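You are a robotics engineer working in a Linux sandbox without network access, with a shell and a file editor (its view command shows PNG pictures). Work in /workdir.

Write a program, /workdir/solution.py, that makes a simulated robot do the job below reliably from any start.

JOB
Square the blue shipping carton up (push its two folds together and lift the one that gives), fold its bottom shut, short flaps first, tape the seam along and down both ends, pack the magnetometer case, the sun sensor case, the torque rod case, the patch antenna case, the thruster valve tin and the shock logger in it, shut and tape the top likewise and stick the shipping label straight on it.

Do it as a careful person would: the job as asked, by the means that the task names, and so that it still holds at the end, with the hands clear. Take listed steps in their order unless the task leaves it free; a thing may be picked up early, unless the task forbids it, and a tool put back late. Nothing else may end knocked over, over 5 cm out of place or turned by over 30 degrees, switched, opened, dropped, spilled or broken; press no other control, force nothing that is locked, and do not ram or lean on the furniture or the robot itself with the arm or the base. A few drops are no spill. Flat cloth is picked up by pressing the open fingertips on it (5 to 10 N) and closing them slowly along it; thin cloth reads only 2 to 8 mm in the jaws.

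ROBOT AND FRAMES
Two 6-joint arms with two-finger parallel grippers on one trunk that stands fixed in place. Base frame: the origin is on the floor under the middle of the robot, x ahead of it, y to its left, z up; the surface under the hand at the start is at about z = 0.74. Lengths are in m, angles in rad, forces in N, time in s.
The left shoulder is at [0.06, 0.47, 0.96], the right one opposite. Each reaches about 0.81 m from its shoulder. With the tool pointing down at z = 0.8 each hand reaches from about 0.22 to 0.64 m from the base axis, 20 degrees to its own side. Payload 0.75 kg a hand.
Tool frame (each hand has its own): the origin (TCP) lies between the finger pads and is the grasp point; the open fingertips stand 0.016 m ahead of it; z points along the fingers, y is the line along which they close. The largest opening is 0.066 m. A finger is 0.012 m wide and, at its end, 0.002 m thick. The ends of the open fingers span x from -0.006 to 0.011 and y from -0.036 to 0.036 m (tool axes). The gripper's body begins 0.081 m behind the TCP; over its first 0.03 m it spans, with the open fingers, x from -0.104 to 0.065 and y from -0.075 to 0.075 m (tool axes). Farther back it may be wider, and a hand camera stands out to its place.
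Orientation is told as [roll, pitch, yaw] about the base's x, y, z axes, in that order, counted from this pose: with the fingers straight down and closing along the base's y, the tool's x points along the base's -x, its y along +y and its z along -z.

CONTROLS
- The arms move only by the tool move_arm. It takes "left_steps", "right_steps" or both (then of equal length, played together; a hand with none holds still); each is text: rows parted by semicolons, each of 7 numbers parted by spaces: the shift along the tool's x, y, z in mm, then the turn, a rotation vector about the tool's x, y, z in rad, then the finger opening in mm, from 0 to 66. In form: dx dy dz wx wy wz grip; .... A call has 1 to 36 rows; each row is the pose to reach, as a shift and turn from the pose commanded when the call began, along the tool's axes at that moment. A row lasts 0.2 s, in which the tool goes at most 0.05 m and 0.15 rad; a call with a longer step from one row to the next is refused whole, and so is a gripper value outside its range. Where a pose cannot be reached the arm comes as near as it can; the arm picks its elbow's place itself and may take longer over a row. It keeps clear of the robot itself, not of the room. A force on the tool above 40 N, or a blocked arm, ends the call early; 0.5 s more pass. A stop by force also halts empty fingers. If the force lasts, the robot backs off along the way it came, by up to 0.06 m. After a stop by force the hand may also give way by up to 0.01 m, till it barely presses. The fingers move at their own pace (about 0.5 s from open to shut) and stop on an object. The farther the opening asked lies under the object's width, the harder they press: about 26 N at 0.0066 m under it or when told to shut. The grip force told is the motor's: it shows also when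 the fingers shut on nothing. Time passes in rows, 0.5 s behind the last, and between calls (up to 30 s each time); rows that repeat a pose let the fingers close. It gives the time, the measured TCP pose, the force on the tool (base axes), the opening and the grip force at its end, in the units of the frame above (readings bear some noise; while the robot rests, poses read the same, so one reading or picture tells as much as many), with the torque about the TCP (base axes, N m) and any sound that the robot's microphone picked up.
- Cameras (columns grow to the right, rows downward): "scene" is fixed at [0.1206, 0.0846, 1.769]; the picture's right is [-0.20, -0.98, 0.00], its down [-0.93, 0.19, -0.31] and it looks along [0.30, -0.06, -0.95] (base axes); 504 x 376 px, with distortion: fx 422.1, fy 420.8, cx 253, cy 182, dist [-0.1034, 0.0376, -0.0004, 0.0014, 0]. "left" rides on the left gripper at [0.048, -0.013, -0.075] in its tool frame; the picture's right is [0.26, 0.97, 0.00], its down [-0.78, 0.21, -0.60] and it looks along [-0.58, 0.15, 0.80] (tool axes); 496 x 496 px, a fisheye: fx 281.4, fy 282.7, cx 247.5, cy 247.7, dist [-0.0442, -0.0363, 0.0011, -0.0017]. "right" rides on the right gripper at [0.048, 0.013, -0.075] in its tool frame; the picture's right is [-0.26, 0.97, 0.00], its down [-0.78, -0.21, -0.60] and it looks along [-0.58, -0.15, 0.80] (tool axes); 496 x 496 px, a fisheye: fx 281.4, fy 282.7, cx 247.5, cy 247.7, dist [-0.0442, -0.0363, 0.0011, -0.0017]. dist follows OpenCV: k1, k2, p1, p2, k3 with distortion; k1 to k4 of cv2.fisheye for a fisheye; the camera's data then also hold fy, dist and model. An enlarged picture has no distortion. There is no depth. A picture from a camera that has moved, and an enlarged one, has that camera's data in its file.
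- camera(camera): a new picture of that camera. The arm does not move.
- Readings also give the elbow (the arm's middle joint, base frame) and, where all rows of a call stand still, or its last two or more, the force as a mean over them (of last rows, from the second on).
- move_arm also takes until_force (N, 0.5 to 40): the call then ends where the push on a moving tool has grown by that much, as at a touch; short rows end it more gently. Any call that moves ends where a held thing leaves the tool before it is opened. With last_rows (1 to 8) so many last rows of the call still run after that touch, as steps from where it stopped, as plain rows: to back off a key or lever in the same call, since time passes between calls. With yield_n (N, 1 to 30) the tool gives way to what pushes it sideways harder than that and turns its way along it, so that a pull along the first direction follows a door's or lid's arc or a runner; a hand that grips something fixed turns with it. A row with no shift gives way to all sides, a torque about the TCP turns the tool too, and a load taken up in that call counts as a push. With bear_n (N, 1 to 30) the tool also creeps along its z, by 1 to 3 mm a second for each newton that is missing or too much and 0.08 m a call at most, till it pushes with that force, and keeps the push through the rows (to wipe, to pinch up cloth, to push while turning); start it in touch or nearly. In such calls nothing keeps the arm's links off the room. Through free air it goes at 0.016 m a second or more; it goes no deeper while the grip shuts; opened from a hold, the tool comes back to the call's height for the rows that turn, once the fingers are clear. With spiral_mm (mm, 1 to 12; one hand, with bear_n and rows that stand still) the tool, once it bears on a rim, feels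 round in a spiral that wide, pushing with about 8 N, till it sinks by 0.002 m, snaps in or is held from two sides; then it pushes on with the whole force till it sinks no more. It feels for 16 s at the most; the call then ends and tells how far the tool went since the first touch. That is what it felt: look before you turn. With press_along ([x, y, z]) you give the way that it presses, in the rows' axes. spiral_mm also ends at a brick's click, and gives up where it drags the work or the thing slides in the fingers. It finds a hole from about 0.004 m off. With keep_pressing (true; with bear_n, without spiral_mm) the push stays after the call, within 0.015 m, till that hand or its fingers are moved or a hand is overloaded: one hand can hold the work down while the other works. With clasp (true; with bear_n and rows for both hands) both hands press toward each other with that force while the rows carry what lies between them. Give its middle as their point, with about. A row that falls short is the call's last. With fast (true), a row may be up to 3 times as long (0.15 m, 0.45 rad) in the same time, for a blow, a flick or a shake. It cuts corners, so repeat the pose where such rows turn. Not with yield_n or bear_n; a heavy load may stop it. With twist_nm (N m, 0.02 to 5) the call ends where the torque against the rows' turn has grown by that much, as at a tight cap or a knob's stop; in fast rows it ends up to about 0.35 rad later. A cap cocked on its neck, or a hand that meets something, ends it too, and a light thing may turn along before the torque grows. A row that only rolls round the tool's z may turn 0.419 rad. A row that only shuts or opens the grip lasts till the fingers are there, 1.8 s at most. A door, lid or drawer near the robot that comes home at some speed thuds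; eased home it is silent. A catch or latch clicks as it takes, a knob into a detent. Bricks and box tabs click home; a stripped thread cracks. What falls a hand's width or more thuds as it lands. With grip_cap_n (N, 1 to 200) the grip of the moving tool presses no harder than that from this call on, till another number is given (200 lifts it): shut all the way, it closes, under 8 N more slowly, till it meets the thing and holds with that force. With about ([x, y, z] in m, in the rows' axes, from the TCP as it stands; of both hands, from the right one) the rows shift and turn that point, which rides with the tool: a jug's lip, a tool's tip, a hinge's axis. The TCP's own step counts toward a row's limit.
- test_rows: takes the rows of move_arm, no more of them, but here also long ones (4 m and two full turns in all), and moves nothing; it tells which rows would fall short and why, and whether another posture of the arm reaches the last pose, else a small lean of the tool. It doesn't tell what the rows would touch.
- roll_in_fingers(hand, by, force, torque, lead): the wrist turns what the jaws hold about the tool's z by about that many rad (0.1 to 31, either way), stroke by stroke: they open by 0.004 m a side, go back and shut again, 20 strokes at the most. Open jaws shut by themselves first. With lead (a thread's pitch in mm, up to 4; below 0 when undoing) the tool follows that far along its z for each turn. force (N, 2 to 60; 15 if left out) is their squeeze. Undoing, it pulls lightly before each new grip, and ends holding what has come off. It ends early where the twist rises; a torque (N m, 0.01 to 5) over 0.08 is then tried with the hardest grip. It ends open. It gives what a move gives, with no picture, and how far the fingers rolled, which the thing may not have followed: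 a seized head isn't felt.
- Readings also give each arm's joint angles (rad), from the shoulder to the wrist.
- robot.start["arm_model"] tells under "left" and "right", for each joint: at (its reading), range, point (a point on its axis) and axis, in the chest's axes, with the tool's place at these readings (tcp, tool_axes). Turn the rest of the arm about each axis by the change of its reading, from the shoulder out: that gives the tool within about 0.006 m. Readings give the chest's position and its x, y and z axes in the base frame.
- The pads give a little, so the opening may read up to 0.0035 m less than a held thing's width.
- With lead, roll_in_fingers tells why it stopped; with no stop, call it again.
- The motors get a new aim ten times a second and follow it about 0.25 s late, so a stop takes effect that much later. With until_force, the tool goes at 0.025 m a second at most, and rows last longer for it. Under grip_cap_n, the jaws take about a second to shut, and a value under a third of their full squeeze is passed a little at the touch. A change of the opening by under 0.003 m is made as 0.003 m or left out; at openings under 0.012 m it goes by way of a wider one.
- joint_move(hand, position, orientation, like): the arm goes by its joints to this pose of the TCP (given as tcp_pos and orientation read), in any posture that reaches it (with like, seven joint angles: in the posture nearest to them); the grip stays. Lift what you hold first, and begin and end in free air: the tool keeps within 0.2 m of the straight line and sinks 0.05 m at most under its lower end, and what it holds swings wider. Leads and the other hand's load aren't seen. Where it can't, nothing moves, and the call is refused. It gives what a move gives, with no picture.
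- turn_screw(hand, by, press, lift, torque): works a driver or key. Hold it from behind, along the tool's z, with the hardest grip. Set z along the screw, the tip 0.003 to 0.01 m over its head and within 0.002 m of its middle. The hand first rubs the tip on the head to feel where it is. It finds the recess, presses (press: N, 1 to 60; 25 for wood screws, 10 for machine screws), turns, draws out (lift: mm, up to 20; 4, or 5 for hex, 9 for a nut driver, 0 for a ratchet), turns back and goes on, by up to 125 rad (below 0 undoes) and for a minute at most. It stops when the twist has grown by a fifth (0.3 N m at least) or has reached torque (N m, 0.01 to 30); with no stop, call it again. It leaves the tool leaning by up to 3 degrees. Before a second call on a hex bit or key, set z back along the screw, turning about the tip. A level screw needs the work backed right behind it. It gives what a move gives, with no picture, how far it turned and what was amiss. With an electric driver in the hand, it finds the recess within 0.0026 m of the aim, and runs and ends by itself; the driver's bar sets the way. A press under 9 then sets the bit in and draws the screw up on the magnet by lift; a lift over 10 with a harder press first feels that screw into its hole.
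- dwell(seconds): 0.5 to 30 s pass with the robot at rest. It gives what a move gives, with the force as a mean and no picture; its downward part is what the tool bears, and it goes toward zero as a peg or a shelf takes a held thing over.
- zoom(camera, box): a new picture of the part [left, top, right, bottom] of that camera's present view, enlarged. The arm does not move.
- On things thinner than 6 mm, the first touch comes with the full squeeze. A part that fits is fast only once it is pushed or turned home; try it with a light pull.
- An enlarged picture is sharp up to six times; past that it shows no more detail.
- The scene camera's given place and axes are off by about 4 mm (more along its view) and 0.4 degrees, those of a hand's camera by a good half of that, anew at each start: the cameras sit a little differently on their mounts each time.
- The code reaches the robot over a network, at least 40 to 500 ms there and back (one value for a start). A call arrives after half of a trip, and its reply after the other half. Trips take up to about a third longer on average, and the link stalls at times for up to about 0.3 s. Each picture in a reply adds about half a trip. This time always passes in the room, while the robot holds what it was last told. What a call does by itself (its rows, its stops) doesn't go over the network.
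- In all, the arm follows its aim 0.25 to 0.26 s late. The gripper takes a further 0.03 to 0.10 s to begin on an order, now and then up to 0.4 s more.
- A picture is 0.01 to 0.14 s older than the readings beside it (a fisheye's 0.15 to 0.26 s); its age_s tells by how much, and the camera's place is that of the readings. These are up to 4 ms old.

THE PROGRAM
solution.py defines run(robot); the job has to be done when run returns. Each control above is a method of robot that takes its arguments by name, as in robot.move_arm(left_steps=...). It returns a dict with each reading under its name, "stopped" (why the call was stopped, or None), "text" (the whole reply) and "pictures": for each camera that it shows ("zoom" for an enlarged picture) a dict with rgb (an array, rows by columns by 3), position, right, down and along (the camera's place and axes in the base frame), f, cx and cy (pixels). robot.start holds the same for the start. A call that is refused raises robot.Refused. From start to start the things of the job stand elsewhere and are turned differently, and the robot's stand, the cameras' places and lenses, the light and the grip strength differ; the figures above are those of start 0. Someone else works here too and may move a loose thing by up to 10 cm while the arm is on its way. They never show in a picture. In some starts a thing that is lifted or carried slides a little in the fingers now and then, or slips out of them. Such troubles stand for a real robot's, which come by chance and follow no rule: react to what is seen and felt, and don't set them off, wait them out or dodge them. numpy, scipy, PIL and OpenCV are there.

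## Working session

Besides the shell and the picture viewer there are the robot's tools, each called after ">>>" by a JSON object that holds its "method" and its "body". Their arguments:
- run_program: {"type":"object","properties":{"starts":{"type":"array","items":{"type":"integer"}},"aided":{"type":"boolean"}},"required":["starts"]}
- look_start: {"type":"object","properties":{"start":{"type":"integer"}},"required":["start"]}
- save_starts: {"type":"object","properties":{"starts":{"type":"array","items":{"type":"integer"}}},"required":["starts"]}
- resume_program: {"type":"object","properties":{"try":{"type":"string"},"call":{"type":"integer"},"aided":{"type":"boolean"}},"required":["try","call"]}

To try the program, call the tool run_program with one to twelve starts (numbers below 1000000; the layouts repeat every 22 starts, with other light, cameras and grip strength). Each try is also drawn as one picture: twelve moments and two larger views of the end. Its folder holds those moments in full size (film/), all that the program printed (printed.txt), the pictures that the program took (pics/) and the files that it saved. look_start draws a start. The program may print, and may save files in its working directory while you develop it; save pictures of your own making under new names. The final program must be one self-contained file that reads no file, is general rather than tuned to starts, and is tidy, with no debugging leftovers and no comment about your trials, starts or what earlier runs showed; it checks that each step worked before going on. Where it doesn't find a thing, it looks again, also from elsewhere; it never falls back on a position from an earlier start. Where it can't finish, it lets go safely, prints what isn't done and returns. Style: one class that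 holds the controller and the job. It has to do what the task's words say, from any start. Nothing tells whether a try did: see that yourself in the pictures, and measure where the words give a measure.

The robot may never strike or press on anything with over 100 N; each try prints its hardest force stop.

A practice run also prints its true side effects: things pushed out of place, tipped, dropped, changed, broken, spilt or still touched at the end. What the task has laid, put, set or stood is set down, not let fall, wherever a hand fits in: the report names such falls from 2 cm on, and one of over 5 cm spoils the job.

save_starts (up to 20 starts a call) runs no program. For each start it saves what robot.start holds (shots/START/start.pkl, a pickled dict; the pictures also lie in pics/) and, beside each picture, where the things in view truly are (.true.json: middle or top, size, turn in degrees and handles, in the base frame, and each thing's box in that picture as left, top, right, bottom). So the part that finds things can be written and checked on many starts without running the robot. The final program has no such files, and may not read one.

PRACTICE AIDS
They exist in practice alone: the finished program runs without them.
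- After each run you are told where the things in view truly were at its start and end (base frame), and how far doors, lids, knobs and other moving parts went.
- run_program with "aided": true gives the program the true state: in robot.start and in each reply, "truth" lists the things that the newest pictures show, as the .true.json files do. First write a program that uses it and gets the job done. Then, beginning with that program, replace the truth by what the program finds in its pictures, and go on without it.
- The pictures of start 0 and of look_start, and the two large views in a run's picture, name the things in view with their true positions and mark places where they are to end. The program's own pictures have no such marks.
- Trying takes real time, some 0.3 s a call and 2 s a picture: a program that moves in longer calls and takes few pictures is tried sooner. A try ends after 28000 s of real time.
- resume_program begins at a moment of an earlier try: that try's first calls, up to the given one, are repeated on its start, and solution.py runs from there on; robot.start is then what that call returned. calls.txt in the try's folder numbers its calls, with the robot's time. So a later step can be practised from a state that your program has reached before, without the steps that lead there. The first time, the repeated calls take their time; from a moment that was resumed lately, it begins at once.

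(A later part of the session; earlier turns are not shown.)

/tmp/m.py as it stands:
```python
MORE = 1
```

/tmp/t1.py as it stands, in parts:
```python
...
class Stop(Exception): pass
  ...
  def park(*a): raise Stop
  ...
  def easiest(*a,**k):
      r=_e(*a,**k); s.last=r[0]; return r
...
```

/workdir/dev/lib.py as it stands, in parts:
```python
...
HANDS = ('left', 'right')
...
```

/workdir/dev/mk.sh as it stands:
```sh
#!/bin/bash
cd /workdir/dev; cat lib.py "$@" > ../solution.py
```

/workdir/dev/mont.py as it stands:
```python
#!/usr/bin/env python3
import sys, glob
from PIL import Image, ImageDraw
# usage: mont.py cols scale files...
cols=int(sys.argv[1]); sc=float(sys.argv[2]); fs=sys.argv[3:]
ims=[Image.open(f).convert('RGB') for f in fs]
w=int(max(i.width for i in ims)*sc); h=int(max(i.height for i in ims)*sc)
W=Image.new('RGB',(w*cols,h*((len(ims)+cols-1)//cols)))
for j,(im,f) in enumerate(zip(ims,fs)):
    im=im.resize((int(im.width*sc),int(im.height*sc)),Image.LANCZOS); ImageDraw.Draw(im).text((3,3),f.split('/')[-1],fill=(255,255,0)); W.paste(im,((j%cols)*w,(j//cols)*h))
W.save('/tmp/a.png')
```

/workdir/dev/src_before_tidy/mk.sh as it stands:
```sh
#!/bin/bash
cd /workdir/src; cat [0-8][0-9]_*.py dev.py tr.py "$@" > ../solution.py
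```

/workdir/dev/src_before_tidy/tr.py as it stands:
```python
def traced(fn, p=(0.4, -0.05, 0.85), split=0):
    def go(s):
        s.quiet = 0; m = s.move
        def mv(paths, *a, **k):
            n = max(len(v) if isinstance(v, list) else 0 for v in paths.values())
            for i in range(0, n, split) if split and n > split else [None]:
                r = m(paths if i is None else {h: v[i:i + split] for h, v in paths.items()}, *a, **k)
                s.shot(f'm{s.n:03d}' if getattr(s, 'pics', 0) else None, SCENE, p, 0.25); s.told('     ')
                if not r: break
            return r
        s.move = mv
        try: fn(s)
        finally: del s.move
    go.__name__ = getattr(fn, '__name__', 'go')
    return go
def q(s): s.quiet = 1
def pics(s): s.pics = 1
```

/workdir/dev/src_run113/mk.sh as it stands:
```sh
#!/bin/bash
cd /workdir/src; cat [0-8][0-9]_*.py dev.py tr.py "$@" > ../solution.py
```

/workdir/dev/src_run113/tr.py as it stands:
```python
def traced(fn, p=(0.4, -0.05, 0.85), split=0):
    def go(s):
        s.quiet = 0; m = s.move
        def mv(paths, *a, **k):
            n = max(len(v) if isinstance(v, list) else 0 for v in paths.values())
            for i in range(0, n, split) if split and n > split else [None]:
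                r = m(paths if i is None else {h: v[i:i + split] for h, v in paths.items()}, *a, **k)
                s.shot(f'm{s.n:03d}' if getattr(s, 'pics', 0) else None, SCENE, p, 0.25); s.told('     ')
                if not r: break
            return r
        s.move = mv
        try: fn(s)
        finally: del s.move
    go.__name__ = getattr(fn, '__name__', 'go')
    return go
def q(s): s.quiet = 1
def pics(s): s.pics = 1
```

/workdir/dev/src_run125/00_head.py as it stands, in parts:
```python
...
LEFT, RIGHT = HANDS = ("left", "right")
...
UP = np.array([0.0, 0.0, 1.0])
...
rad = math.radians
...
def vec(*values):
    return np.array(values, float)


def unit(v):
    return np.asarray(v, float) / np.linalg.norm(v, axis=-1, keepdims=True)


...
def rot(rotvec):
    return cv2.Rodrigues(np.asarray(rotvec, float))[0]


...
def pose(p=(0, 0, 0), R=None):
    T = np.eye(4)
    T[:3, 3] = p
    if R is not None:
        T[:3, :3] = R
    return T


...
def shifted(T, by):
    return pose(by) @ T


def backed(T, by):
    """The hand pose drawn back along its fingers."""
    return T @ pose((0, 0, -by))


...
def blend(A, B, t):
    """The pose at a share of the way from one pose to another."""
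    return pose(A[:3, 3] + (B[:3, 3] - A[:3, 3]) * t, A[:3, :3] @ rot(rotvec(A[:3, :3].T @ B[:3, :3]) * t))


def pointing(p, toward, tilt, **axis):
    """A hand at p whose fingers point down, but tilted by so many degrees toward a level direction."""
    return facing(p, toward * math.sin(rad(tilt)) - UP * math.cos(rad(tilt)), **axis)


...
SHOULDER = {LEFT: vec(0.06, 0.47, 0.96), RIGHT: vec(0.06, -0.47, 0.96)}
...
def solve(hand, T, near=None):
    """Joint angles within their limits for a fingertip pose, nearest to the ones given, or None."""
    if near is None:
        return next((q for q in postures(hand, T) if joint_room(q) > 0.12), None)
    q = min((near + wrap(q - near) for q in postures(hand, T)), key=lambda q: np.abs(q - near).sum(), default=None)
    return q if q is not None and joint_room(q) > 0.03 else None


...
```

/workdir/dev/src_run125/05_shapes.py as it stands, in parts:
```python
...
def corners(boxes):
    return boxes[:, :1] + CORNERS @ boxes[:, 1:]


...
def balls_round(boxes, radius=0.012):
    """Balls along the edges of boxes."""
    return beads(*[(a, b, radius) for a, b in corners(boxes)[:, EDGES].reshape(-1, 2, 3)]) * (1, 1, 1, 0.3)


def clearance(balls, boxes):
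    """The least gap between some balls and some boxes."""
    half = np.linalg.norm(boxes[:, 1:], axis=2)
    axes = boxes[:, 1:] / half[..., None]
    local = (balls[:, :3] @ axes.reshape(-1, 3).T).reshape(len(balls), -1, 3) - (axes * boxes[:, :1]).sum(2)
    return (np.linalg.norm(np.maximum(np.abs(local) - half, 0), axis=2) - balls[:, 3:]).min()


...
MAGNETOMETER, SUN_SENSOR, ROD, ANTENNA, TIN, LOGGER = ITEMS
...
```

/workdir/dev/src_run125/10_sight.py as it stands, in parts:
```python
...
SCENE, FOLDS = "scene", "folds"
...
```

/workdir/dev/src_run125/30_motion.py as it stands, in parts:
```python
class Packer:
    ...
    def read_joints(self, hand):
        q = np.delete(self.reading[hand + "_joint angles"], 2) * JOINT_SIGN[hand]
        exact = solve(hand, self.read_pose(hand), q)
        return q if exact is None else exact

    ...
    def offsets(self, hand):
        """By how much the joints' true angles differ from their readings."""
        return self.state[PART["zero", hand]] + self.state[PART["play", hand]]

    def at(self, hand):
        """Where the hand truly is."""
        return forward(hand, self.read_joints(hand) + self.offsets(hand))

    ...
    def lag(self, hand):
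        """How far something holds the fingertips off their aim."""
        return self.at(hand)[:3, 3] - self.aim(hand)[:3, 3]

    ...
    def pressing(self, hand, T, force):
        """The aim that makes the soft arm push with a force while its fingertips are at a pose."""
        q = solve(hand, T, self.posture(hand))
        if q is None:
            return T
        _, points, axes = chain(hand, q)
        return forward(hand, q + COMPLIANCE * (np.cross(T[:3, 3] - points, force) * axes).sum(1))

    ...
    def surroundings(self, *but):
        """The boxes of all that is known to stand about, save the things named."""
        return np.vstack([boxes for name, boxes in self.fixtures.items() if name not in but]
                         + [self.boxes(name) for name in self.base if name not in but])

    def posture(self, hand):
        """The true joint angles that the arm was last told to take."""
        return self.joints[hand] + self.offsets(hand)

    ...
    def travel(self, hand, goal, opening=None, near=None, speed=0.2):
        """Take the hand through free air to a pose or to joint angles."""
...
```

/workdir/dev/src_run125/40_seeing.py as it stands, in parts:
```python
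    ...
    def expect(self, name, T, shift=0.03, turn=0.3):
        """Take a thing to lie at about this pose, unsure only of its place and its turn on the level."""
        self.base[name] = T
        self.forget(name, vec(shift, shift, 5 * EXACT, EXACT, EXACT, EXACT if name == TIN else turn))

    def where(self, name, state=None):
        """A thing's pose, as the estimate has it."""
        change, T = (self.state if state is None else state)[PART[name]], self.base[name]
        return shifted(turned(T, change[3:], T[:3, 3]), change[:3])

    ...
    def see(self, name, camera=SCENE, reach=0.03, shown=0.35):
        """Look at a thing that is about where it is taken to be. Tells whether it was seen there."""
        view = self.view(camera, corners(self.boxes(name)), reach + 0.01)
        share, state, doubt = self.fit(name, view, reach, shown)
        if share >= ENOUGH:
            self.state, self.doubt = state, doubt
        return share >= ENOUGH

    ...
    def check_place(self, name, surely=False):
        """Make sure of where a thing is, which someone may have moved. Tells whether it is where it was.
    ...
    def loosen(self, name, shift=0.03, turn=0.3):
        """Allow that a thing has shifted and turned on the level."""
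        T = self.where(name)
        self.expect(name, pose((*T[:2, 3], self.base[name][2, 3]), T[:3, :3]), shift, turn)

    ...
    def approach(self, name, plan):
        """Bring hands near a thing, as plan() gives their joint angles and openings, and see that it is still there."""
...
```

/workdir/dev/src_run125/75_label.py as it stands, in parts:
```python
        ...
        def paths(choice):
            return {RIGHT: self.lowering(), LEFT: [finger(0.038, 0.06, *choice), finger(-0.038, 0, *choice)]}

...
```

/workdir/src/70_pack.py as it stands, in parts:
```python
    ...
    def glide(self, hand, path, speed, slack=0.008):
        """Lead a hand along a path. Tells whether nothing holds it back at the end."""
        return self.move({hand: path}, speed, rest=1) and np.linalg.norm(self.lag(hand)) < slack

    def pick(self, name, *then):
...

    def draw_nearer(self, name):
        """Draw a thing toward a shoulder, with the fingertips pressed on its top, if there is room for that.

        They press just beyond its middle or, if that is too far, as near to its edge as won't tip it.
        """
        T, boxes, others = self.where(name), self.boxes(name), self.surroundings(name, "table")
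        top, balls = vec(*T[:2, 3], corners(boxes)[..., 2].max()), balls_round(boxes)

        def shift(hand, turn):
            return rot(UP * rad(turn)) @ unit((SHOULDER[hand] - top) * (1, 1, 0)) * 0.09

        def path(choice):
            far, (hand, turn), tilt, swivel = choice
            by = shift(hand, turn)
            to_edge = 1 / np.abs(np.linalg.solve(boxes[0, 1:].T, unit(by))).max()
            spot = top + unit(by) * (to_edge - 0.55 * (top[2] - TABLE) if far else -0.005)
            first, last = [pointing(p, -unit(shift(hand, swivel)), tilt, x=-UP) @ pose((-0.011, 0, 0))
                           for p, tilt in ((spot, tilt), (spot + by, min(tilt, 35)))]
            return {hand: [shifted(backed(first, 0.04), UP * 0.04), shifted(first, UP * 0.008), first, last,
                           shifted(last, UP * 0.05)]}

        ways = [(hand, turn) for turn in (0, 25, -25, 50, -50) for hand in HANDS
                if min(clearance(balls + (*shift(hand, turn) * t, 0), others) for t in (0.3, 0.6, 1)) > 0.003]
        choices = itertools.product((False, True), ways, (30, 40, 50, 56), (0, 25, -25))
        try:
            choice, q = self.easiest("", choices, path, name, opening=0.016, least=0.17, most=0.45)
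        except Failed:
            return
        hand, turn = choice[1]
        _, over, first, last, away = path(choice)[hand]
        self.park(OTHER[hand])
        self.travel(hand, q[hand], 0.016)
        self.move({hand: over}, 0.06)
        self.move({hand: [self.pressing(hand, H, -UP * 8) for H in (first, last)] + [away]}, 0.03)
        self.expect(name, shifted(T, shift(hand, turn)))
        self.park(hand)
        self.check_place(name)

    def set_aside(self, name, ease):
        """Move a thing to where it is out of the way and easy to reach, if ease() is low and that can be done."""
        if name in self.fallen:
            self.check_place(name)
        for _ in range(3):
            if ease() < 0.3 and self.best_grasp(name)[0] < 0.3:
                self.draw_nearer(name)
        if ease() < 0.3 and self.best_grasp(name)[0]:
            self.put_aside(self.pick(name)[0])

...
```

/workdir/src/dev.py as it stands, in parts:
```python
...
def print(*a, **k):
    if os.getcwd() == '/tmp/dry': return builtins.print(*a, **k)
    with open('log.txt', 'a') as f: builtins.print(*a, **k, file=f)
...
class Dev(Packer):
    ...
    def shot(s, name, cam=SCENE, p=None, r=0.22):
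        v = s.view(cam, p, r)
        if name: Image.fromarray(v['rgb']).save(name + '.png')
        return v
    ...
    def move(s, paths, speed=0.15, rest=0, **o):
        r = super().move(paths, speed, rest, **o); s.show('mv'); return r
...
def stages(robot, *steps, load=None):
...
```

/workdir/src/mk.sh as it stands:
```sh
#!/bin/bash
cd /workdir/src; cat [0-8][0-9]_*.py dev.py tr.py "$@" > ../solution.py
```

View /tmp/a.png

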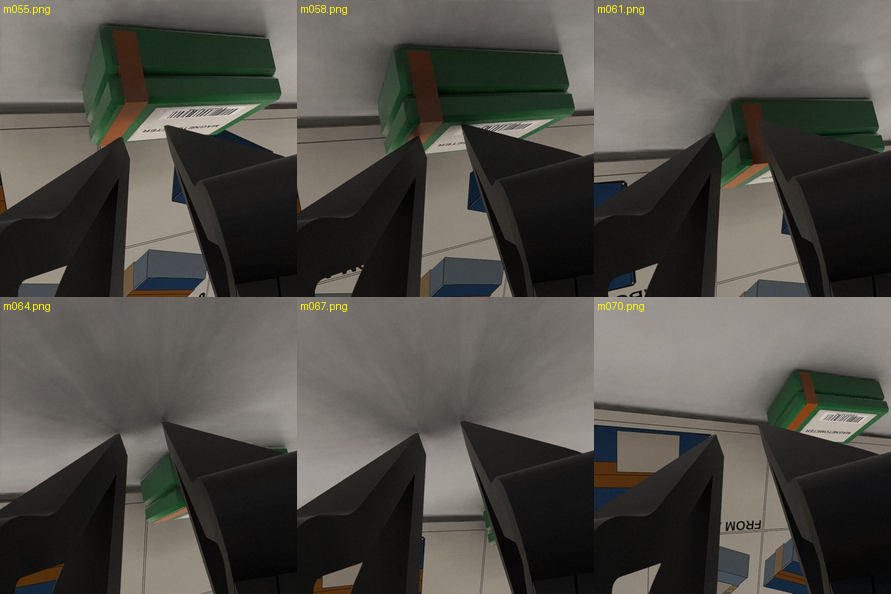

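```bash
cd /workdir; for f in runs/11[0-3]_*/log.txt runs/125_*/log.txt; do awk -v f=$f '/^== 2/{on=1} /^== 3/{on=0} on&&/fit/{last[$3]=$0} on&&/ mv /&&/g16\.[0-9]|g15\.[0-9]/&&!/g6[0-9]\.[0-9]\/|g[2-5][0-9]\.[0-9]/{c++; if(c%2==0){print f; getline; print "   " substr($0,1,80)}}' $f; done 2>/dev/null | head -40; grep -A14 "^== 2" runs/125_start123/log.txt | cut -c1-150 | tail -8
```

```text
runs/111_start69/log.txt
     [50] fit magnetometer scene 0.75 [0.565 0.2   0.754] 80.0  
runs/111_start70/log.txt
     [52] fit torque scene 0.99 [0.561 0.193 0.754] 80.8  
runs/111_start76/log.txt
     [51] fit magnetometer scene 0.60 [ 0.596 -0.185  0.754] 103.7  
runs/111_start76/log.txt
   Mishap: the sun sensor case isn't between the fingers.
runs/111_start76/log.txt
   [73] t=142 mv | l [0.446 0.143 0.747] e[1 1 1] F[2 0 2] g62.8 | r [ 0.149 -0.61 
runs/111_start78/log.txt
     [51] fit torque scene 1.00 [0.593 0.171 0.754] 78.0  
runs/112_start92/log.txt
     [51] fit torque scene 0.78 [0.564 0.193 0.754] 75.1  
runs/112_start97/log.txt
     [51] fit magnetometer scene 0.87 [ 0.57  -0.134  0.754] 151.5  
runs/112_start97/log.txt
   [58] t=120 mv | l [0.443 0.152 0.806] e[1 1 0] F[-1  1 -4] g44.2/20 | r [ 0.148 
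runs/113_start100/log.txt
     [52] fit torque scene 0.99 [0.592 0.168 0.754] 77.5  
runs/125_start120/log.txt
     [51] fit magnetometer scene 0.00 [ 0.637 -0.2    0.754] 96.8  
runs/125_start120/log.txt
   [60] t=109 mv | l [0.372 0.163 0.803] e[ 0  1 -1] F[ 0  0 -4] g44.0/24 | r [ 0.1
runs/125_start122/log.txt
     [51] fit torque scene 0.92 [0.593 0.171 0.754] 77.4  
  [45] fit tape scene 0.87 [ 0.44  -0.57   0.769] 5.0  
   why ['T', 0.05, 0] left {'room': (0.32), 'reach': (0.06), 'bend': (1.09), 'gap': ((-0.037), 'carton', 1)} || {'room': 9, 'reach': 9, 'bend': 9, 'ga
   why ['T', 0.05, 0] left {'room': (0.42), 'reach': (0.097), 'bend': (0.87), 'gap': ((-0.037), 'carton', 1)} || {'room': (0.1), 'reach': (0.097), 'be
   why ['T', 0.05, 0] left {'room': (0.19), 'reach': (0.015), 'bend': (1.39), 'gap': ((-0.037), 'carton', 1)} || {'room': (0.05), 'reach': (0.015), 'b
   why ['T', 0.05, -12] left {'room': (0.41), 'reach': (0.098), 'bend': (0.85), 'gap': ((-0.037), 'carton', 1)} || {'room': (0.1), 'reach': (0.098), '
   why ['T', 0.05, -12] left {'room': (0.51), 'reach': (0.129), 'bend': (0.6), 'gap': ((-0.037), 'carton', 1)} || {'room': 9, 'reach': 9, 'bend': 9, '
   why ['T', 0.05, -12] left {'room': (0.31), 'reach': (0.056), 'bend': (1.15), 'gap': ((-0.037), 'carton', 1)} || {'room': (0.21), 'reach': (0.056), 
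  easiest take the magnetometer case ['T', 0.05, 0] {'l': (0.99, [-0.8, 0.8, 1.1, 0.0, 1.3, -0.8])}
```

```bash
cd /workdir/src; python3 - <<'EOF'
s=open('70_pack.py').read()
i=s.index('    def draw_nearer'); j=s.index('    def set_aside')
s=s[:i]+'''    def draw_nearer(self, name):
        """Draw a thing toward a shoulder, with the fingertips pressed on its top, if there is room for that.

        They press just beyond its middle or, if that is too far, as near to its edge as won't tip it.
        """
        chosen = []

        def shift(hand, turn):
            return rot(UP * rad(turn)) @ unit((SHOULDER[hand] - self.where(name)[:3, 3]) * (1, 1, 0)) * 0.09

        def path(choice):
            far, (hand, turn), tilt, swivel = choice
            by, boxes = shift(hand, turn), self.boxes(name)
            spare = np.maximum(np.linalg.norm(boxes[0, 1:], axis=1) - 0.017, 0.001)
            nearer = 1 / (np.abs(unit(boxes[0, 1:]) @ unit(by)) / spare).max() if far else -0.006
            spot = vec(*boxes[0, 0, :2], corners(boxes)[..., 2].max()) + unit(by) * nearer
            first, last = [pointing(p, -unit(shift(hand, swivel)), tilt, x=-UP) @ pose((-0.011, 0, 0))
                           for p, tilt in ((spot, tilt), (spot + by, min(tilt, 35)))]
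            return {hand: [shifted(backed(first, 0.04), UP * 0.04), shifted(first, UP * 0.008), first, last,
                           shifted(last, UP * 0.05)]}

        def plan():
            balls, others = balls_round(self.boxes(name)), self.surroundings(name, "table")
            ways = [(hand, turn) for turn in (0, 25, -25, 50, -50) for hand in HANDS
                    if min(clearance(balls + (*shift(hand, turn) * t, 0), others) for t in (0.3, 0.6, 1)) > 0.003]
            choices = itertools.product((False, True), ways, (30, 40, 50, 56), (0, 25, -25))
            chosen[:] = self.easiest("", choices, path, name, opening=0.012, least=0.17, most=0.45)
            self.park(*[hand for hand in HANDS if hand not in chosen[1]])
            return {hand: (q, 0.012) for hand, q in chosen[1].items()}

        try:
            self.approach(name, plan)
        except Failed:
            return
        (hand, (_, over, first, last, away)), = path(chosen[0]).items()
        self.move({hand: over}, 0.06)
        self.move({hand: [self.pressing(hand, H, -UP * 7) for H in (first, last)] + [away]}, 0.03)
        self.expect(name, shifted(self.where(name), shift(*chosen[0][1])))
        self.park(hand)
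        self.check_place(name)

'''+s[j:]
s=s.replace('''        return self.move({hand: path}, speed, rest=1) and np.linalg.norm(self.lag(hand)) < slack
''','''        return (self.move({hand: path}, speed, rest=1) and np.linalg.norm(self.lag(hand)) < slack
                and self.reading[hand + "_force"][2] < 18)
''')
open('70_pack.py','w').write(s)
EOF
grep -n "def drum" -A8 05_shapes.py; ./mk.sh y.py yr.py /tmp/m.py
```

```text
28:def drum(middle, radius, height, sides=24):
29-    """An upright cylinder, as boxes that cross in its axis."""
30-    slat = box((0, 0, 0), (2 * radius * math.cos(math.pi / sides / 2), 2 * math.pi * radius / sides, height))
31-    return np.vstack([placed(upright(middle, 2 * math.pi * k / sides), slat) for k in range(sides // 2)])
32-
33-
34-def corners(boxes):
35-    return boxes[:, :1] + CORNERS @ boxes[:, 1:]
36-
```

>>> {"method": "resume_program", "body": {"try": "125_start120", "call": 44}}

```text
start 120: the program ran to its end; ended at 223 s after 69 calls; force stops 0; side effects: none; picture: runs/128_start120/film.png
truly, at the start (base frame, m): blue shipping carton middle [0.355, -0.074, 0.742], turned -84.0 degrees; magnetometer case middle [0.652, -0.114, 0.754], turned -83.0 degrees; blue shipping carton inside top [0.311, -0.079, 0.828], turned -84.0 degrees; sun sensor case middle [0.372, 0.159, 0.753], turned -116.0 degrees; torque rod case middle [0.545, 0.074, 0.754], turned -58.0 degrees; patch antenna case middle [0.473, 0.323, 0.751], turned 87.0 degrees; thruster valve tin middle [0.65, 0.142, 0.756], turned 45.0 degrees; shock logger middle [0.539, 0.188, 0.75], turned -88.0 degrees; shipping label middle [0.681, -0.489, 0.815], turned -106.0 degrees; blue shipping carton back wall middle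 [0.374, -0.243, 0.752], turned to 178.0 degrees (shut 90.0, open 0.0); blue shipping carton back bottom flap middle [0.28, -0.253, 0.752], turned to 0.0 degrees (shut 90.0, open 0.0); blue shipping carton front bottom flap middle [0.262, -0.084, 0.742], turned to 0.0 degrees (shut 90.0, open 0.0); blue shipping carton left wall middle [0.352, -0.039, 0.749], turned to 2.0 degrees (shut 90.0, open 0.0); blue shipping carton left bottom flap middle [0.262, -0.049, 0.749], turned to 0.0 degrees (shut 90.0, open 0.0); blue shipping carton back top flap middle [0.467, -0.233, 0.752], turned to 0.0 degrees (shut 90.0, open 0.0); blue shipping carton front top flap middle [0.449, -0.064, 0.742], turned to 0.0 degrees (shut 90.0, open 0.0)
truly, at the end (base frame, m): magnetometer case middle [0.685, -0.057, 0.754], turned -86.0 degrees; blue shipping carton inside top [0.311, -0.079, 0.828], turned -84.0 degrees; sun sensor case middle [0.364, 0.245, 0.753], turned 144.0 degrees; torque rod case middle [0.585, 0.394, 0.754], turned -3.0 degrees; patch antenna case middle [0.473, 0.323, 0.751], turned 87.0 degrees; thruster valve tin middle [0.65, 0.142, 0.756], turned 45.0 degrees; shock logger middle [0.539, 0.188, 0.75], turned -88.0 degrees; shipping label middle [0.681, -0.489, 0.815], turned -106.0 degrees
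truly, parts that move: blue shipping carton back wall turns from 90 (shut) to 0 (open) degrees: 178 at the start, 178 to 178 on the way, 178 at the end; blue shipping carton back bottom flap turns from 90 (shut) to 0 (open) degrees: 0 at the start, 0 to 0 on the way, 0 at the end; blue shipping carton front bottom flap turns from 90 (shut) to 0 (open) degrees: 0 at the start, 0 to 0 on the way, 0 at the end; blue shipping carton left wall turns from 90 (shut) to 0 (open) degrees: 2 at the start, 2 to 2 on the way, 2 at the end; blue shipping carton left bottom flap turns from 90 (shut) to 0 (open) degrees: 0 at the start, 0 to 0 on the way, 0 at the end; blue shipping carton back top flap turns from 90 (shut) to 0 (open) degrees: 0 at the start, 0 to 0 on the way, 0 at the end; blue shipping carton front top flap turns from 90 (shut) to 0 (open) degrees: 0 at the start, 0 to 0 on the way, 0 at the end; blue shipping carton left top flap turns from 90 (shut) to 0 (open) degrees: 0 at the start, 0 to 0 on the way, 0 at the end
```

```bash
cd /workdir; grep -v "why\|fit [stp]" runs/128_start120/log.txt | cut -c1-190 | sed 's/| l \[0.1[45][^|]*//' | head -32
```

```text
from /workdir/runs/125_start120/s1.pkl
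== go
== 2 make room
  [45] fit magnetometer scene 0.64 [ 0.65  -0.111  0.754] 97.3  
  [48] fit magnetometer right 0.86 [ 0.651 -0.109  0.754] 97.0  [ 1.3 -0.2  0.3 -2.1 -0.6  4.2]
[49] t=81 mv | r [ 0.663 -0.101  0.785] e[0 1 2] F[-8 -5  1] g12.2
[51] t=92 mv | r [ 0.586 -0.147  0.824] e[-1  2  0] F[-1  0 -3] g12.2
  [53] fit magnetometer scene 0.00 [ 0.574 -0.156  0.754] 97.0  
  [55] fit magnetometer scene 0.85 [ 0.682 -0.054  0.754] 93.2  
  [58] fit magnetometer right 0.75 [ 0.685 -0.05   0.754] 93.1  [ 1.2 -0.5  0.4 -2.1 -0.6  4.2]
[59] t=110 mv | r [ 0.683 -0.058  0.788] e[1 1 3] F[-11  -5   2] g12.2
[61] t=119 mv | r [ 0.64  -0.135  0.825] e[ 2 -1  1] F[ 0  0 -4] g12.2
  [63] fit magnetometer scene 0.01 [ 0.641 -0.123  0.754] 93.0  
  [65] fit magnetometer scene 0.84 [ 0.682 -0.055  0.754] 93.5  
  [68] fit magnetometer right 0.76 [ 0.685 -0.051  0.754] 93.7  [ 1.2 -0.5  0.5 -2.1 -0.5  4.2]
[69] t=138 mv | r [ 0.684 -0.058  0.788] e[1 1 3] F[-10  -6   3] g12.2
[71] t=147 mv | r [ 0.64  -0.136  0.824] e[ 2 -1  0] F[ 0 -1 -2] g12.2
  [73] fit magnetometer scene 0.00 [ 0.64  -0.126  0.754] 93.7  
  [75] fit magnetometer scene 0.76 [ 0.683 -0.055  0.754] 94.1  
  easiest take the sun sensor case ['T', 0.045, 0] {'l': (0.98, [-0.8, 0.4, 1.7, 0.0, 1.0, -1.9])}
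[79] t=164 mv | l [0.373 0.161 0.756] e[0 1 0] F[ 1 -1  2] g63.1 | r [ 0.15  -0.61   1.042] e[-1  1 -1] F[ 1 -2  0] g12.2
[80] t=165 mv | l [0.372 0.162 0.743] e[ 0  1 -1] F[1 0 1] g63.1 | r [ 0.15  -0.61   1.042] e[-1  1 -1] F[ 1 -1  0] g12.2
[82] t=168 mv | l [0.374 0.162 0.803] e[ 1  1 -1] F[ 0  0 -4] g44.0/24 | r [ 0.15  -0.609  1.042] e[-1  2 -1] F[ 2 -1  0] g12.2
  easiest set down the sun sensor case [[0.36, 0.25, 0.753], 4.534] {'l': (1.0, [-0.6, 0.3, 2.0, 0.0, 0.8, 0.0])}
[84] t=174 mv | l [0.36  0.25  0.763] e[0 0 0] F[ 0 -1  2] g44.0/24 | r [ 0.15  -0.609  1.042] e[-1  2 -1] F[ 0 -1  1] g12.2
[85] t=175 mv | l [0.36  0.25  0.756] e[0 0 0] F[ 1 -1  1] g44.0/24 | r [ 0.15  -0.609  1.042] e[-1  2 -1] F[ 2 -2  1] g12.2
[86] t=176 mv | l [0.36  0.251 0.748] e[ 0  1 -1] F[0 0 1] g44.0/24 | r [ 0.149 -0.609  1.042] e[-1  2 -1] F[ 1 -1  0] g12.2
[87] t=177 mv | l [0.36  0.25  0.743] e[0 0 0] F[ 0 -1  4] g44.0/24 | r [ 0.149 -0.609  1.042] e[-1  2 -1] F[ 2 -1  0] g12.2
[89] t=180 mv | l [0.359 0.252 0.761] e[-1  2 -2] F[-2  1 -4] g57.1 | r [ 0.149 -0.609  1.042] e[-1  2 -1] F[ 1 -1  0] g12.2
  LIKE 91 carton left 0.00
[92] t=183 mv | l [0.361 0.251 0.812] e[ 1  1 -1] F[ 0  1 -4] g57.1 | r [ 0.149 -0.609  1.042] e[-1  2 -1] F[ 1 -2  1] g12.2
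  easiest take the torque rod case ['T', 0.028, -12] {'l': (0.66, [-0.8, 0.8, 1.0, 0.2, 1.0, 0.2])}
```

```bash
cd /workdir/src; grep checkpoint ../runs/128_start120/log.txt; cat > /tmp/x.py <<'EOF'
def run(robot):
    def go(s):
        name = MAGNETOMETER
        m = s.move
        def mv(paths, *a, **k):
            (h, p), = paths.items()
            if isinstance(p, list):
                p = [p[0], blend(p[0], p[1], 0.1), blend(p[0], p[1], 0.2), blend(p[0], p[1], 0.3), *p[1:]]
            for H in p if isinstance(p, list) else [p]:
                r = m({h: H}, *a, **k); print('   aim', H[:3, 3], np.round(s.posture(h), 3), np.round(s.read_joints(h) + s.offsets(h), 3))
                s.shot(f'm{s.n:03d}', h, s.at(h)[:3, 3], 0.05)
            return r
        s.move = mv
        s.draw_nearer(name)
    stages(robot, go, load='s2')
EOF
./mk.sh /tmp/x.py
```

```text
checkpoint s2 call 113
```

>>> {"method": "resume_program", "body": {"try": "128_start120", "call": 113}}

```text
start 120: the program ran to its end; ended at 262 s after 28 calls; force stops 0; side effects: none; picture: runs/129_start120/film.png
truly, at the start (base frame, m): blue shipping carton middle [0.355, -0.074, 0.742], turned -84.0 degrees; magnetometer case middle [0.652, -0.114, 0.754], turned -83.0 degrees; blue shipping carton inside top [0.311, -0.079, 0.828], turned -84.0 degrees; sun sensor case middle [0.372, 0.159, 0.753], turned -116.0 degrees; torque rod case middle [0.545, 0.074, 0.754], turned -58.0 degrees; patch antenna case middle [0.473, 0.323, 0.751], turned 87.0 degrees; thruster valve tin middle [0.65, 0.142, 0.756], turned 45.0 degrees; shock logger middle [0.539, 0.188, 0.75], turned -88.0 degrees; shipping label middle [0.681, -0.489, 0.815], turned -106.0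 degrees; blue shipping carton back wall middle [0.374, -0.243, 0.752], turned to 178.0 degrees (shut 90.0, open 0.0); blue shipping carton back bottom flap middle [0.28, -0.253, 0.752], turned to 0.0 degrees (shut 90.0, open 0.0); blue shipping carton front bottom flap middle [0.262, -0.084, 0.742], turned to 0.0 degrees (shut 90.0, open 0.0); blue shipping carton left wall middle [0.352, -0.039, 0.749], turned to 2.0 degrees (shut 90.0, open 0.0); blue shipping carton left bottom flap middle [0.262, -0.049, 0.749], turned to 0.0 degrees (shut 90.0, open 0.0); blue shipping carton back top flap middle [0.467, -0.233, 0.752], turned to 0.0 degrees (shut 90.0, open 0.0); blue shipping carton front top flap middle [0.449, -0.064, 0.742], turned to 0.0 degrees (shut 90.0, open 0.0)
truly, at the end (base frame, m): magnetometer case middle [0.685, -0.057, 0.754], turned -86.0 degrees; blue shipping carton inside top [0.311, -0.079, 0.828], turned -84.0 degrees; sun sensor case middle [0.364, 0.245, 0.753], turned 144.0 degrees; torque rod case middle [0.585, 0.394, 0.754], turned -3.0 degrees; patch antenna case middle [0.473, 0.323, 0.751], turned 87.0 degrees; thruster valve tin middle [0.65, 0.142, 0.756], turned 45.0 degrees; shock logger middle [0.539, 0.188, 0.75], turned -88.0 degrees; shipping label middle [0.681, -0.489, 0.815], turned -106.0 degrees
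truly, parts that move: blue shipping carton back wall turns from 90 (shut) to 0 (open) degrees: 178 at the start, 178 to 178 on the way, 178 at the end; blue shipping carton back bottom flap turns from 90 (shut) to 0 (open) degrees: 0 at the start, 0 to 0 on the way, 0 at the end; blue shipping carton front bottom flap turns from 90 (shut) to 0 (open) degrees: 0 at the start, 0 to 0 on the way, 0 at the end; blue shipping carton left wall turns from 90 (shut) to 0 (open) degrees: 2 at the start, 2 to 2 on the way, 2 at the end; blue shipping carton left bottom flap turns from 90 (shut) to 0 (open) degrees: 0 at the start, 0 to 0 on the way, 0 at the end; blue shipping carton back top flap turns from 90 (shut) to 0 (open) degrees: 0 at the start, 0 to 0 on the way, 0 at the end; blue shipping carton front top flap turns from 90 (shut) to 0 (open) degrees: 0 at the start, 0 to 0 on the way, 0 at the end; blue shipping carton left top flap turns from 90 (shut) to 0 (open) degrees: 0 at the start, 0 to 0 on the way, 0 at the end
```

```bash
cd /workdir; grep -v "why\|fit [stp]" runs/129_start120/log.txt | cut -c1-190 | sed 's/| l \[0.1[45][^|]*//' | tail -22; python3 dev/mont.py 4 0.55 runs/129_start120/m*.png
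```

```text
  easiest take the patch antenna case ['T', 0.055, 0] {'l': (1.0, [-0.3, 0.4, 1.7, 0.0, 1.0, -0.3])}
  easiest take the thruster valve tin ['T', 0.048, -36] {'l': (0.7, [-0.4, 0.7, 1.4, -0.5, 0.5, 0.7])}
  easiest take the shock logger ['T', 0.036, 0] {'l': (0.88, [-0.5, 0.8, 1.0, 0.0, 1.3, -2.1])}
  [116] fit magnetometer right 0.82 [ 0.686 -0.05   0.754] 94.0  [ 1.2 -0.5  0.5 -2.1 -0.5  4.2]
[117] t=234 mv | r [ 0.684 -0.058  0.788] e[1 1 3] F[-10  -6   3] g12.2
   aim [ 0.684 -0.059  0.785] [ 0.581  1.13   0.881  0.056  0.153 -0.062] [ 0.581  1.127  0.88   0.063  0.153 -0.072]
[120] t=237 mv | r [ 0.681 -0.057  0.779] e[ 6  6 29] F[-3 -2 14] g12.2
   aim [ 0.675 -0.064  0.75 ] [ 0.581  1.174  0.887  0.06   0.153 -0.065] [ 0.583  1.139  0.884  0.07   0.146 -0.072]
[123] t=240 mv | r [ 0.679 -0.066  0.779] e[ 8  5 29] F[6 4 4] g12.2
   aim [ 0.671 -0.071  0.75 ] [ 0.574  1.145  0.924  0.08   0.181 -0.089] [ 0.573  1.115  0.912  0.107  0.176 -0.114]
[126] t=242 mv | r [ 0.674 -0.074  0.778] e[ 8  5 28] F[5 3 6] g12.2
   aim [ 0.666 -0.079  0.75 ] [ 0.567  1.119  0.957  0.093  0.211 -0.106] [ 0.567  1.085  0.952  0.103  0.202 -0.114]
[129] t=245 mv | r [ 0.67  -0.081  0.778] e[ 8  5 27] F[7 4 4] g12.2
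   aim [ 0.662 -0.086  0.751] [ 0.56   1.095  0.985  0.1    0.244 -0.118] [ 0.559  1.062  0.979  0.117  0.234 -0.13 ]
[132] t=249 mv | r [ 0.63  -0.139  0.751] e[ 0  0 -2] F[ 8  4 -4] g12.2
   aim [ 0.631 -0.139  0.753] [ 0.511  0.971  1.103  0.096  0.502 -0.151] [ 0.513  0.975  1.103  0.085  0.501 -0.146]
[135] t=253 mv | r [ 0.641 -0.134  0.824] e[2 0 0] F[ 2  1 -3] g12.2
   aim [ 0.639 -0.134  0.824] [ 0.511  0.862  1.08   0.083  0.592 -0.135] [ 0.508  0.869  1.067  0.087  0.601 -0.139]
  [139] fit magnetometer scene 0.00 [ 0.639 -0.127  0.754] 94.0  
  [141] fit magnetometer scene 0.84 [ 0.683 -0.055  0.754] 94.0  
 truth None 
[141] t=261 end | r [ 0.151 -0.611  1.043] e[0 0 0] F[ 3 -2  2] g12.2
```

View /tmp/a.png

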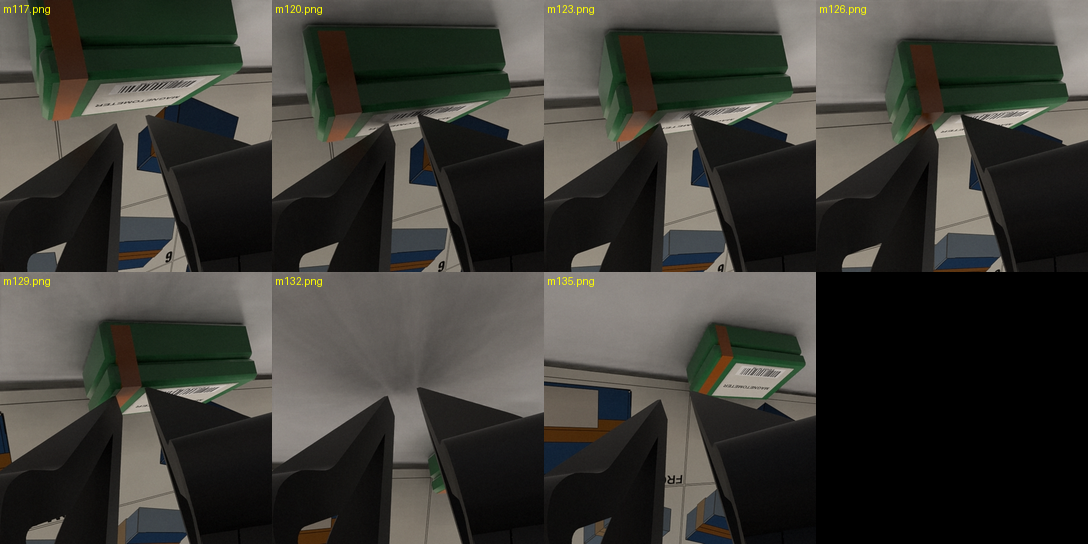

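```bash
cd /workdir/src; cat > /tmp/x.py <<'EOF'
def run(robot):
    def go(s):
        name, hand = LOGGER, LEFT
        for tilt, force, opening in ((56, 7, 0.012), (56, 16, 0.012), (56, 7, 0.0), (50, 7, 0.012), (45, 7, 0.012), (40, 7, 0.012), (50, 16, 0.012)):
            s.check_place(name); T = s.where(name); u = unit((SHOULDER[hand] - T[:3, 3]) * (1, 1, 0))
            spot = T[:3, 3] + UP * 0.01 - u * 0.006
            first = pointing(spot, -u, tilt, x=-UP) @ pose((-0.011, 0, 0)); last = shifted(first, u * 0.012)
            s.travel(hand, solve(hand, shifted(first, UP * 0.06), vec(0, 0.5, 1.5, 0, 0.1, 0)), opening)
            s.move({hand: shifted(first, UP * 0.008)}, 0.06)
            s.move({hand: s.pressing(hand, first, -UP * force)}, 0.03)
            s.move({hand: s.pressing(hand, last, -UP * force)}, 0.03)
            s.move({hand: shifted(last, UP * 0.06)}, 0.05)
            s.park(hand); s.loosen(name); s.see(name, SCENE, 0.02)
            print('RESULT', tilt, force, opening, (s.where(name)[:3, 3] - T[:3, 3]) @ u)
    stages(robot, go, load='s2')
EOF
./mk.sh /tmp/x.py
```

```text
(no output)
```

>>> {"method": "resume_program", "body": {"try": "128_start120", "call": 113}}

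```text
start 120: the program ran to its end; ended at 359 s after 56 calls; force stops 0; side effects: none; picture: runs/130_start120/film.png
truly, at the start (base frame, m): blue shipping carton middle [0.355, -0.074, 0.742], turned -84.0 degrees; magnetometer case middle [0.652, -0.114, 0.754], turned -83.0 degrees; blue shipping carton inside top [0.311, -0.079, 0.828], turned -84.0 degrees; sun sensor case middle [0.372, 0.159, 0.753], turned -116.0 degrees; torque rod case middle [0.545, 0.074, 0.754], turned -58.0 degrees; patch antenna case middle [0.473, 0.323, 0.751], turned 87.0 degrees; thruster valve tin middle [0.65, 0.142, 0.756], turned 45.0 degrees; shock logger middle [0.539, 0.188, 0.75], turned -88.0 degrees; shipping label middle [0.681, -0.489, 0.815], turned -106.0 degrees; blue shipping carton back wall middle [0.374, -0.243, 0.752], turned to 178.0 degrees (shut 90.0, open 0.0); blue shipping carton back bottom flap middle [0.28, -0.253, 0.752], turned to 0.0 degrees (shut 90.0, open 0.0); blue shipping carton front bottom flap middle [0.262, -0.084, 0.742], turned to 0.0 degrees (shut 90.0, open 0.0); blue shipping carton left wall middle [0.352, -0.039, 0.749], turned to 2.0 degrees (shut 90.0, open 0.0); blue shipping carton left bottom flap middle [0.262, -0.049, 0.749], turned to 0.0 degrees (shut 90.0, open 0.0); blue shipping carton back top flap middle [0.467, -0.233, 0.752], turned to 0.0 degrees (shut 90.0, open 0.0); blue shipping carton front top flap middle [0.449, -0.064, 0.742], turned to 0.0 degrees (shut 90.0, open 0.0)
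truly, at the end (base frame, m): magnetometer case middle [0.685, -0.057, 0.754], turned -86.0 degrees; blue shipping carton inside top [0.311, -0.079, 0.828], turned -84.0 degrees; sun sensor case middle [0.364, 0.245, 0.753], turned 144.0 degrees; torque rod case middle [0.585, 0.394, 0.754], turned -3.0 degrees; patch antenna case middle [0.473, 0.323, 0.751], turned 87.0 degrees; thruster valve tin middle [0.65, 0.142, 0.756], turned 45.0 degrees; shock logger middle [0.513, 0.202, 0.75], turned -88.0 degrees; shipping label middle [0.681, -0.489, 0.815], turned -106.0 degrees
truly, parts that move: blue shipping carton back wall turns from 90 (shut) to 0 (open) degrees: 178 at the start, 178 to 178 on the way, 178 at the end; blue shipping carton back bottom flap turns from 90 (shut) to 0 (open) degrees: 0 at the start, 0 to 0 on the way, 0 at the end; blue shipping carton front bottom flap turns from 90 (shut) to 0 (open) degrees: 0 at the start, 0 to 0 on the way, 0 at the end; blue shipping carton left wall turns from 90 (shut) to 0 (open) degrees: 2 at the start, 2 to 2 on the way, 2 at the end; blue shipping carton left bottom flap turns from 90 (shut) to 0 (open) degrees: 0 at the start, 0 to 0 on the way, 0 at the end; blue shipping carton back top flap turns from 90 (shut) to 0 (open) degrees: 0 at the start, 0 to 0 on the way, 0 at the end; blue shipping carton front top flap turns from 90 (shut) to 0 (open) degrees: 0 at the start, 0 to 0 on the way, 0 at the end; blue shipping carton left top flap turns from 90 (shut) to 0 (open) degrees: 0 at the start, 0 to 0 on the way, 0 at the end
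```

```bash
cd /workdir; grep -B4 "RESULT\|Error\|Failed" runs/130_start120/log.txt | grep -v "fit\|^--" | cut -c1-75 
```

```text
[117] t=232 mv | l [0.544 0.184 0.767] e[ 4 -5 14] F[ 0  0 11] g11.9 | r [ 
[118] t=233 mv | l [0.535 0.19  0.768] e[ 5 -5 14] F[ 4 -2  3] g11.9 | r [ 
[119] t=237 mv | l [0.535 0.19  0.826] e[-2  0 -3] F[ 1 -1 -4] g11.9 | r [ 
RESULT 56 7 0.012 2.7707521351393427e-05
[125] t=253 mv | l [0.542 0.185 0.767] e[13 -9 34] F[ 0  0 24] g11.9 | r [ 
[126] t=254 mv | l [0.533 0.191 0.767] e[14 -9 33] F[ 5 -2 12] g11.9 | r [ 
[127] t=258 mv | l [0.537 0.189 0.827] e[ 0  0 -2] F[ 0  1 -4] g11.9 | r [ 
RESULT 56 16 0.012 2.4312964792381624e-07
[133] t=273 mv | l [0.544 0.183 0.767] e[ 4 -5 14] F[ 0  0 12] g0.0/19 | r 
[134] t=274 mv | l [0.534 0.19  0.768] e[ 5 -4 14] F[ 4 -3  2] g0.0/19 | r 
[135] t=278 mv | l [0.534 0.19  0.826] e[-2  1 -3] F[ 1  0 -3] g0.0/19 | r 
RESULT 56 7 0.0 -5.484941364107397e-05
[141] t=293 mv | l [0.544 0.183 0.766] e[ 4 -4 14] F[ 2  1 12] g12.1 | r [ 
[142] t=294 mv | l [0.535 0.189 0.767] e[ 6 -4 14] F[ 4 -2  3] g12.1 | r [ 
[143] t=297 mv | l [0.537 0.188 0.827] e[ 0 -1 -1] F[-1  0 -4] g12.1 | r [ 
RESULT 50 7 0.012 9.06208741196983e-06
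[149] t=312 mv | l [0.545 0.183 0.766] e[ 5 -4 14] F[ 0  0 12] g12.1 | r [ 
[150] t=313 mv | l [0.536 0.188 0.766] e[ 6 -4 14] F[ 6 -4  3] g12.1 | r [ 
[151] t=316 mv | l [0.537 0.187 0.826] e[-1 -1 -2] F[-2  0 -4] g12.1 | r [ 
RESULT 45 7 0.012 0.014928975804608858
[157] t=330 mv | l [0.532 0.188 0.765] e[ 4 -5 13] F[-2  1 11] g12.1 | r [ 
[158] t=331 mv | l [0.523 0.194 0.766] e[ 6 -5 13] F[ 6 -3  2] g12.1 | r [ 
[159] t=334 mv | l [0.525 0.194 0.826] e[ 0 -1 -1] F[-1  1 -4] g12.1 | r [ 
RESULT 40 7 0.012 0.015142222345476498
[165] t=350 mv | l [0.516 0.199 0.766] e[13 -9 30] F[ 1  0 21] g12.1 | r [ 
[166] t=351 mv | l [0.506 0.205 0.766] e[13 -9 29] F[ 4 -2 11] g12.1 | r [ 
[167] t=354 mv | l [0.51  0.202 0.828] e[-1 -1  0] F[ 0  0 -4] g12.1 | r [ 
RESULT 50 16 0.012 3.9397497213278975e-05
```

```bash
cd /workdir/src; cat > /tmp/x.py <<'EOF'
def run(robot):
    def go(s):
        name, hand = LOGGER, LEFT
        for tilt, force, opening, roll in ((54, 6, 0.0, 90), (54, 6, 0.0, 60), (54, 6, 0.0, 35), (54, 6, 0.0, -60), (58, 4, 0.0, 75), (47, 4, 0.012, 0)):
            s.check_place(name); T = s.where(name); u = unit((SHOULDER[hand] - T[:3, 3]) * (1, 1, 0))
            spot = T[:3, 3] + UP * 0.01 - u * 0.006
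            first = pointing(spot, -u, tilt, x=-UP) @ pose(R=rot(UP * rad(roll))); first = shifted(first, UP * (0.002 + 0.008 * math.cos(rad(roll)))); last = shifted(first, u * 0.012)
            s.travel(hand, solve(hand, shifted(first, UP * 0.06), vec(0, 0.5, 1.5, 0, 0.1, 0)), opening)
            s.move({hand: shifted(first, UP * 0.008)}, 0.06)
            s.move({hand: s.pressing(hand, first, -UP * force)}, 0.03)
            s.move({hand: s.pressing(hand, last, -UP * force)}, 0.03)
            s.move({hand: shifted(last, UP * 0.06)}, 0.05)
            s.park(hand); s.loosen(name); s.see(name, SCENE, 0.02)
            print('RESULT', tilt, force, opening, roll, (s.where(name)[:3, 3] - T[:3, 3]) @ u)
    stages(robot, go, load='s2')
EOF
./mk.sh /tmp/x.py
```

```text
(no output)
```

>>> {"method": "resume_program", "body": {"try": "128_start120", "call": 113}}

```text
start 120: the program ran to its end; ended at 339 s after 48 calls; force stops 0; side effects: none; picture: runs/131_start120/film.png
truly, at the start (base frame, m): blue shipping carton middle [0.355, -0.074, 0.742], turned -84.0 degrees; magnetometer case middle [0.652, -0.114, 0.754], turned -83.0 degrees; blue shipping carton inside top [0.311, -0.079, 0.828], turned -84.0 degrees; sun sensor case middle [0.372, 0.159, 0.753], turned -116.0 degrees; torque rod case middle [0.545, 0.074, 0.754], turned -58.0 degrees; patch antenna case middle [0.473, 0.323, 0.751], turned 87.0 degrees; thruster valve tin middle [0.65, 0.142, 0.756], turned 45.0 degrees; shock logger middle [0.539, 0.188, 0.75], turned -88.0 degrees; shipping label middle [0.681, -0.489, 0.815], turned -106.0 degrees; blue shipping carton back wall middle [0.374, -0.243, 0.752], turned to 178.0 degrees (shut 90.0, open 0.0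); blue shipping carton back bottom flap middle [0.28, -0.253, 0.752], turned to 0.0 degrees (shut 90.0, open 0.0); blue shipping carton front bottom flap middle [0.262, -0.084, 0.742], turned to 0.0 degrees (shut 90.0, open 0.0); blue shipping carton left wall middle [0.352, -0.039, 0.749], turned to 2.0 degrees (shut 90.0, open 0.0); blue shipping carton left bottom flap middle [0.262, -0.049, 0.749], turned to 0.0 degrees (shut 90.0, open 0.0); blue shipping carton back top flap middle [0.467, -0.233, 0.752], turned to 0.0 degrees (shut 90.0, open 0.0); blue shipping carton front top flap middle [0.449, -0.064, 0.742], turned to 0.0 degrees (shut 90.0, open 0.0)
truly, at the end (base frame, m): magnetometer case middle [0.685, -0.057, 0.754], turned -86.0 degrees; blue shipping carton inside top [0.311, -0.079, 0.828], turned -84.0 degrees; sun sensor case middle [0.35, 0.253, 0.753], turned 144.0 degrees; torque rod case middle [0.585, 0.394, 0.754], turned -3.0 degrees; patch antenna case middle [0.473, 0.323, 0.751], turned 87.0 degrees; thruster valve tin middle [0.65, 0.142, 0.756], turned 45.0 degrees; shock logger middle [0.501, 0.211, 0.75], turned -88.0 degrees; shipping label middle [0.681, -0.489, 0.815], turned -106.0 degrees
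truly, parts that move: blue shipping carton back wall turns from 90 (shut) to 0 (open) degrees: 178 at the start, 178 to 178 on the way, 178 at the end; blue shipping carton back bottom flap turns from 90 (shut) to 0 (open) degrees: 0 at the start, 0 to 0 on the way, 0 at the end; blue shipping carton front bottom flap turns from 90 (shut) to 0 (open) degrees: 0 at the start, 0 to 0 on the way, 0 at the end; blue shipping carton left wall turns from 90 (shut) to 0 (open) degrees: 2 at the start, 2 to 2 on the way, 2 at the end; blue shipping carton left bottom flap turns from 90 (shut) to 0 (open) degrees: 0 at the start, 0 to 0 on the way, 0 at the end; blue shipping carton back top flap turns from 90 (shut) to 0 (open) degrees: 0 at the start, 0 to 0 on the way, 0 at the end; blue shipping carton front top flap turns from 90 (shut) to 0 (open) degrees: 0 at the start, 0 to 0 on the way, 0 at the end; blue shipping carton left top flap turns from 90 (shut) to 0 (open) degrees: 0 at the start, 0 to 0 on the way, 0 at the end
```

```bash
cd /workdir; grep -B4 "RESULT\|Error\|Failed" runs/131_start120/log.txt | grep -v "fit\|^--" | cut -c1-75 
```

```text
[117] t=232 mv | l [0.539 0.187 0.76 ] e[ 4 -4 12] F[ 0 -1  8] g0.0/19 | r 
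[118] t=234 mv | l [0.529 0.192 0.761] e[ 4 -5 12] F[ 5 -5  2] g0.0/18 | r 
[119] t=237 mv | l [0.529 0.193 0.819] e[-3  0 -3] F[ 3 -1 -5] g0.0/19 | r 
RESULT 54 6 0.0 90 0.015452242244472813
[125] t=253 mv | l [0.527 0.195 0.764] e[ 5 -3 11] F[ 2 -1  9] g0.0/19 | r 
[126] t=254 mv | l [0.516 0.201 0.764] e[ 4 -4 11] F[ 5 -3  2] g0.0/18 | r 
[127] t=258 mv | l [0.516 0.201 0.822] e[-3  1 -4] F[ 2 -2 -3] g0.0/19 | r 
RESULT 54 6 0.0 60 0.01474144625602993
[133] t=272 mv | l [0.512 0.202 0.766] e[ 3 -3 10] F[ 0  0 10] g0.0/19 | r 
[134] t=273 mv | l [0.503 0.208 0.767] e[ 4 -3 10] F[ 4 -3  0] g0.0/19 | r 
[135] t=277 mv | l [0.503 0.207 0.825] e[-2  0 -3] F[ 4 -1 -3] g0.0/18 | r 
RESULT 54 6 0.0 35 6.171326209711811e-05
[141] t=292 mv | l [0.512 0.2   0.764] e[ 4 -5 10] F[ 0  0 10] g0.0/19 | r 
[142] t=293 mv | l [0.503 0.207 0.764] e[ 4 -4 10] F[ 6 -4  2] g0.0/19 | r 
[143] t=296 mv | l [0.503 0.207 0.823] e[-2  0 -3] F[ 2  0 -4] g0.0/19 | r 
RESULT 54 6 0.0 -60 0.014425077183596492
[149] t=311 mv | l [0.508 0.205 0.78 ] e[ 9 -6 24] F[-10   6  28] g0.0/18 |
[150] t=312 mv | l [0.499 0.211 0.78 ] e[10 -7 24] F[ 8 -4 11] g0.0/19 | r 
[151] t=315 mv | l [0.492 0.216 0.822] e[-1  1 -2] F[ 4 -2 -4] g0.0/19 | r 
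RESULT 58 4 0.0 75 -3.2841219766474e-05
[157] t=330 mv | l [0.5   0.209 0.767] e[ 1 -3  4] F[1 0 5] g12.1 | r [ 0.1
[158] t=331 mv | l [0.49  0.216 0.767] e[ 2 -2  4] F[ 5 -2 -1] g12.1 | r [ 
[159] t=334 mv | l [0.493 0.215 0.829] e[ 0  0 -1] F[-1  1 -4] g12.1 | r [ 
RESULT 47 4 0.012 0 2.942373151047879e-05
```

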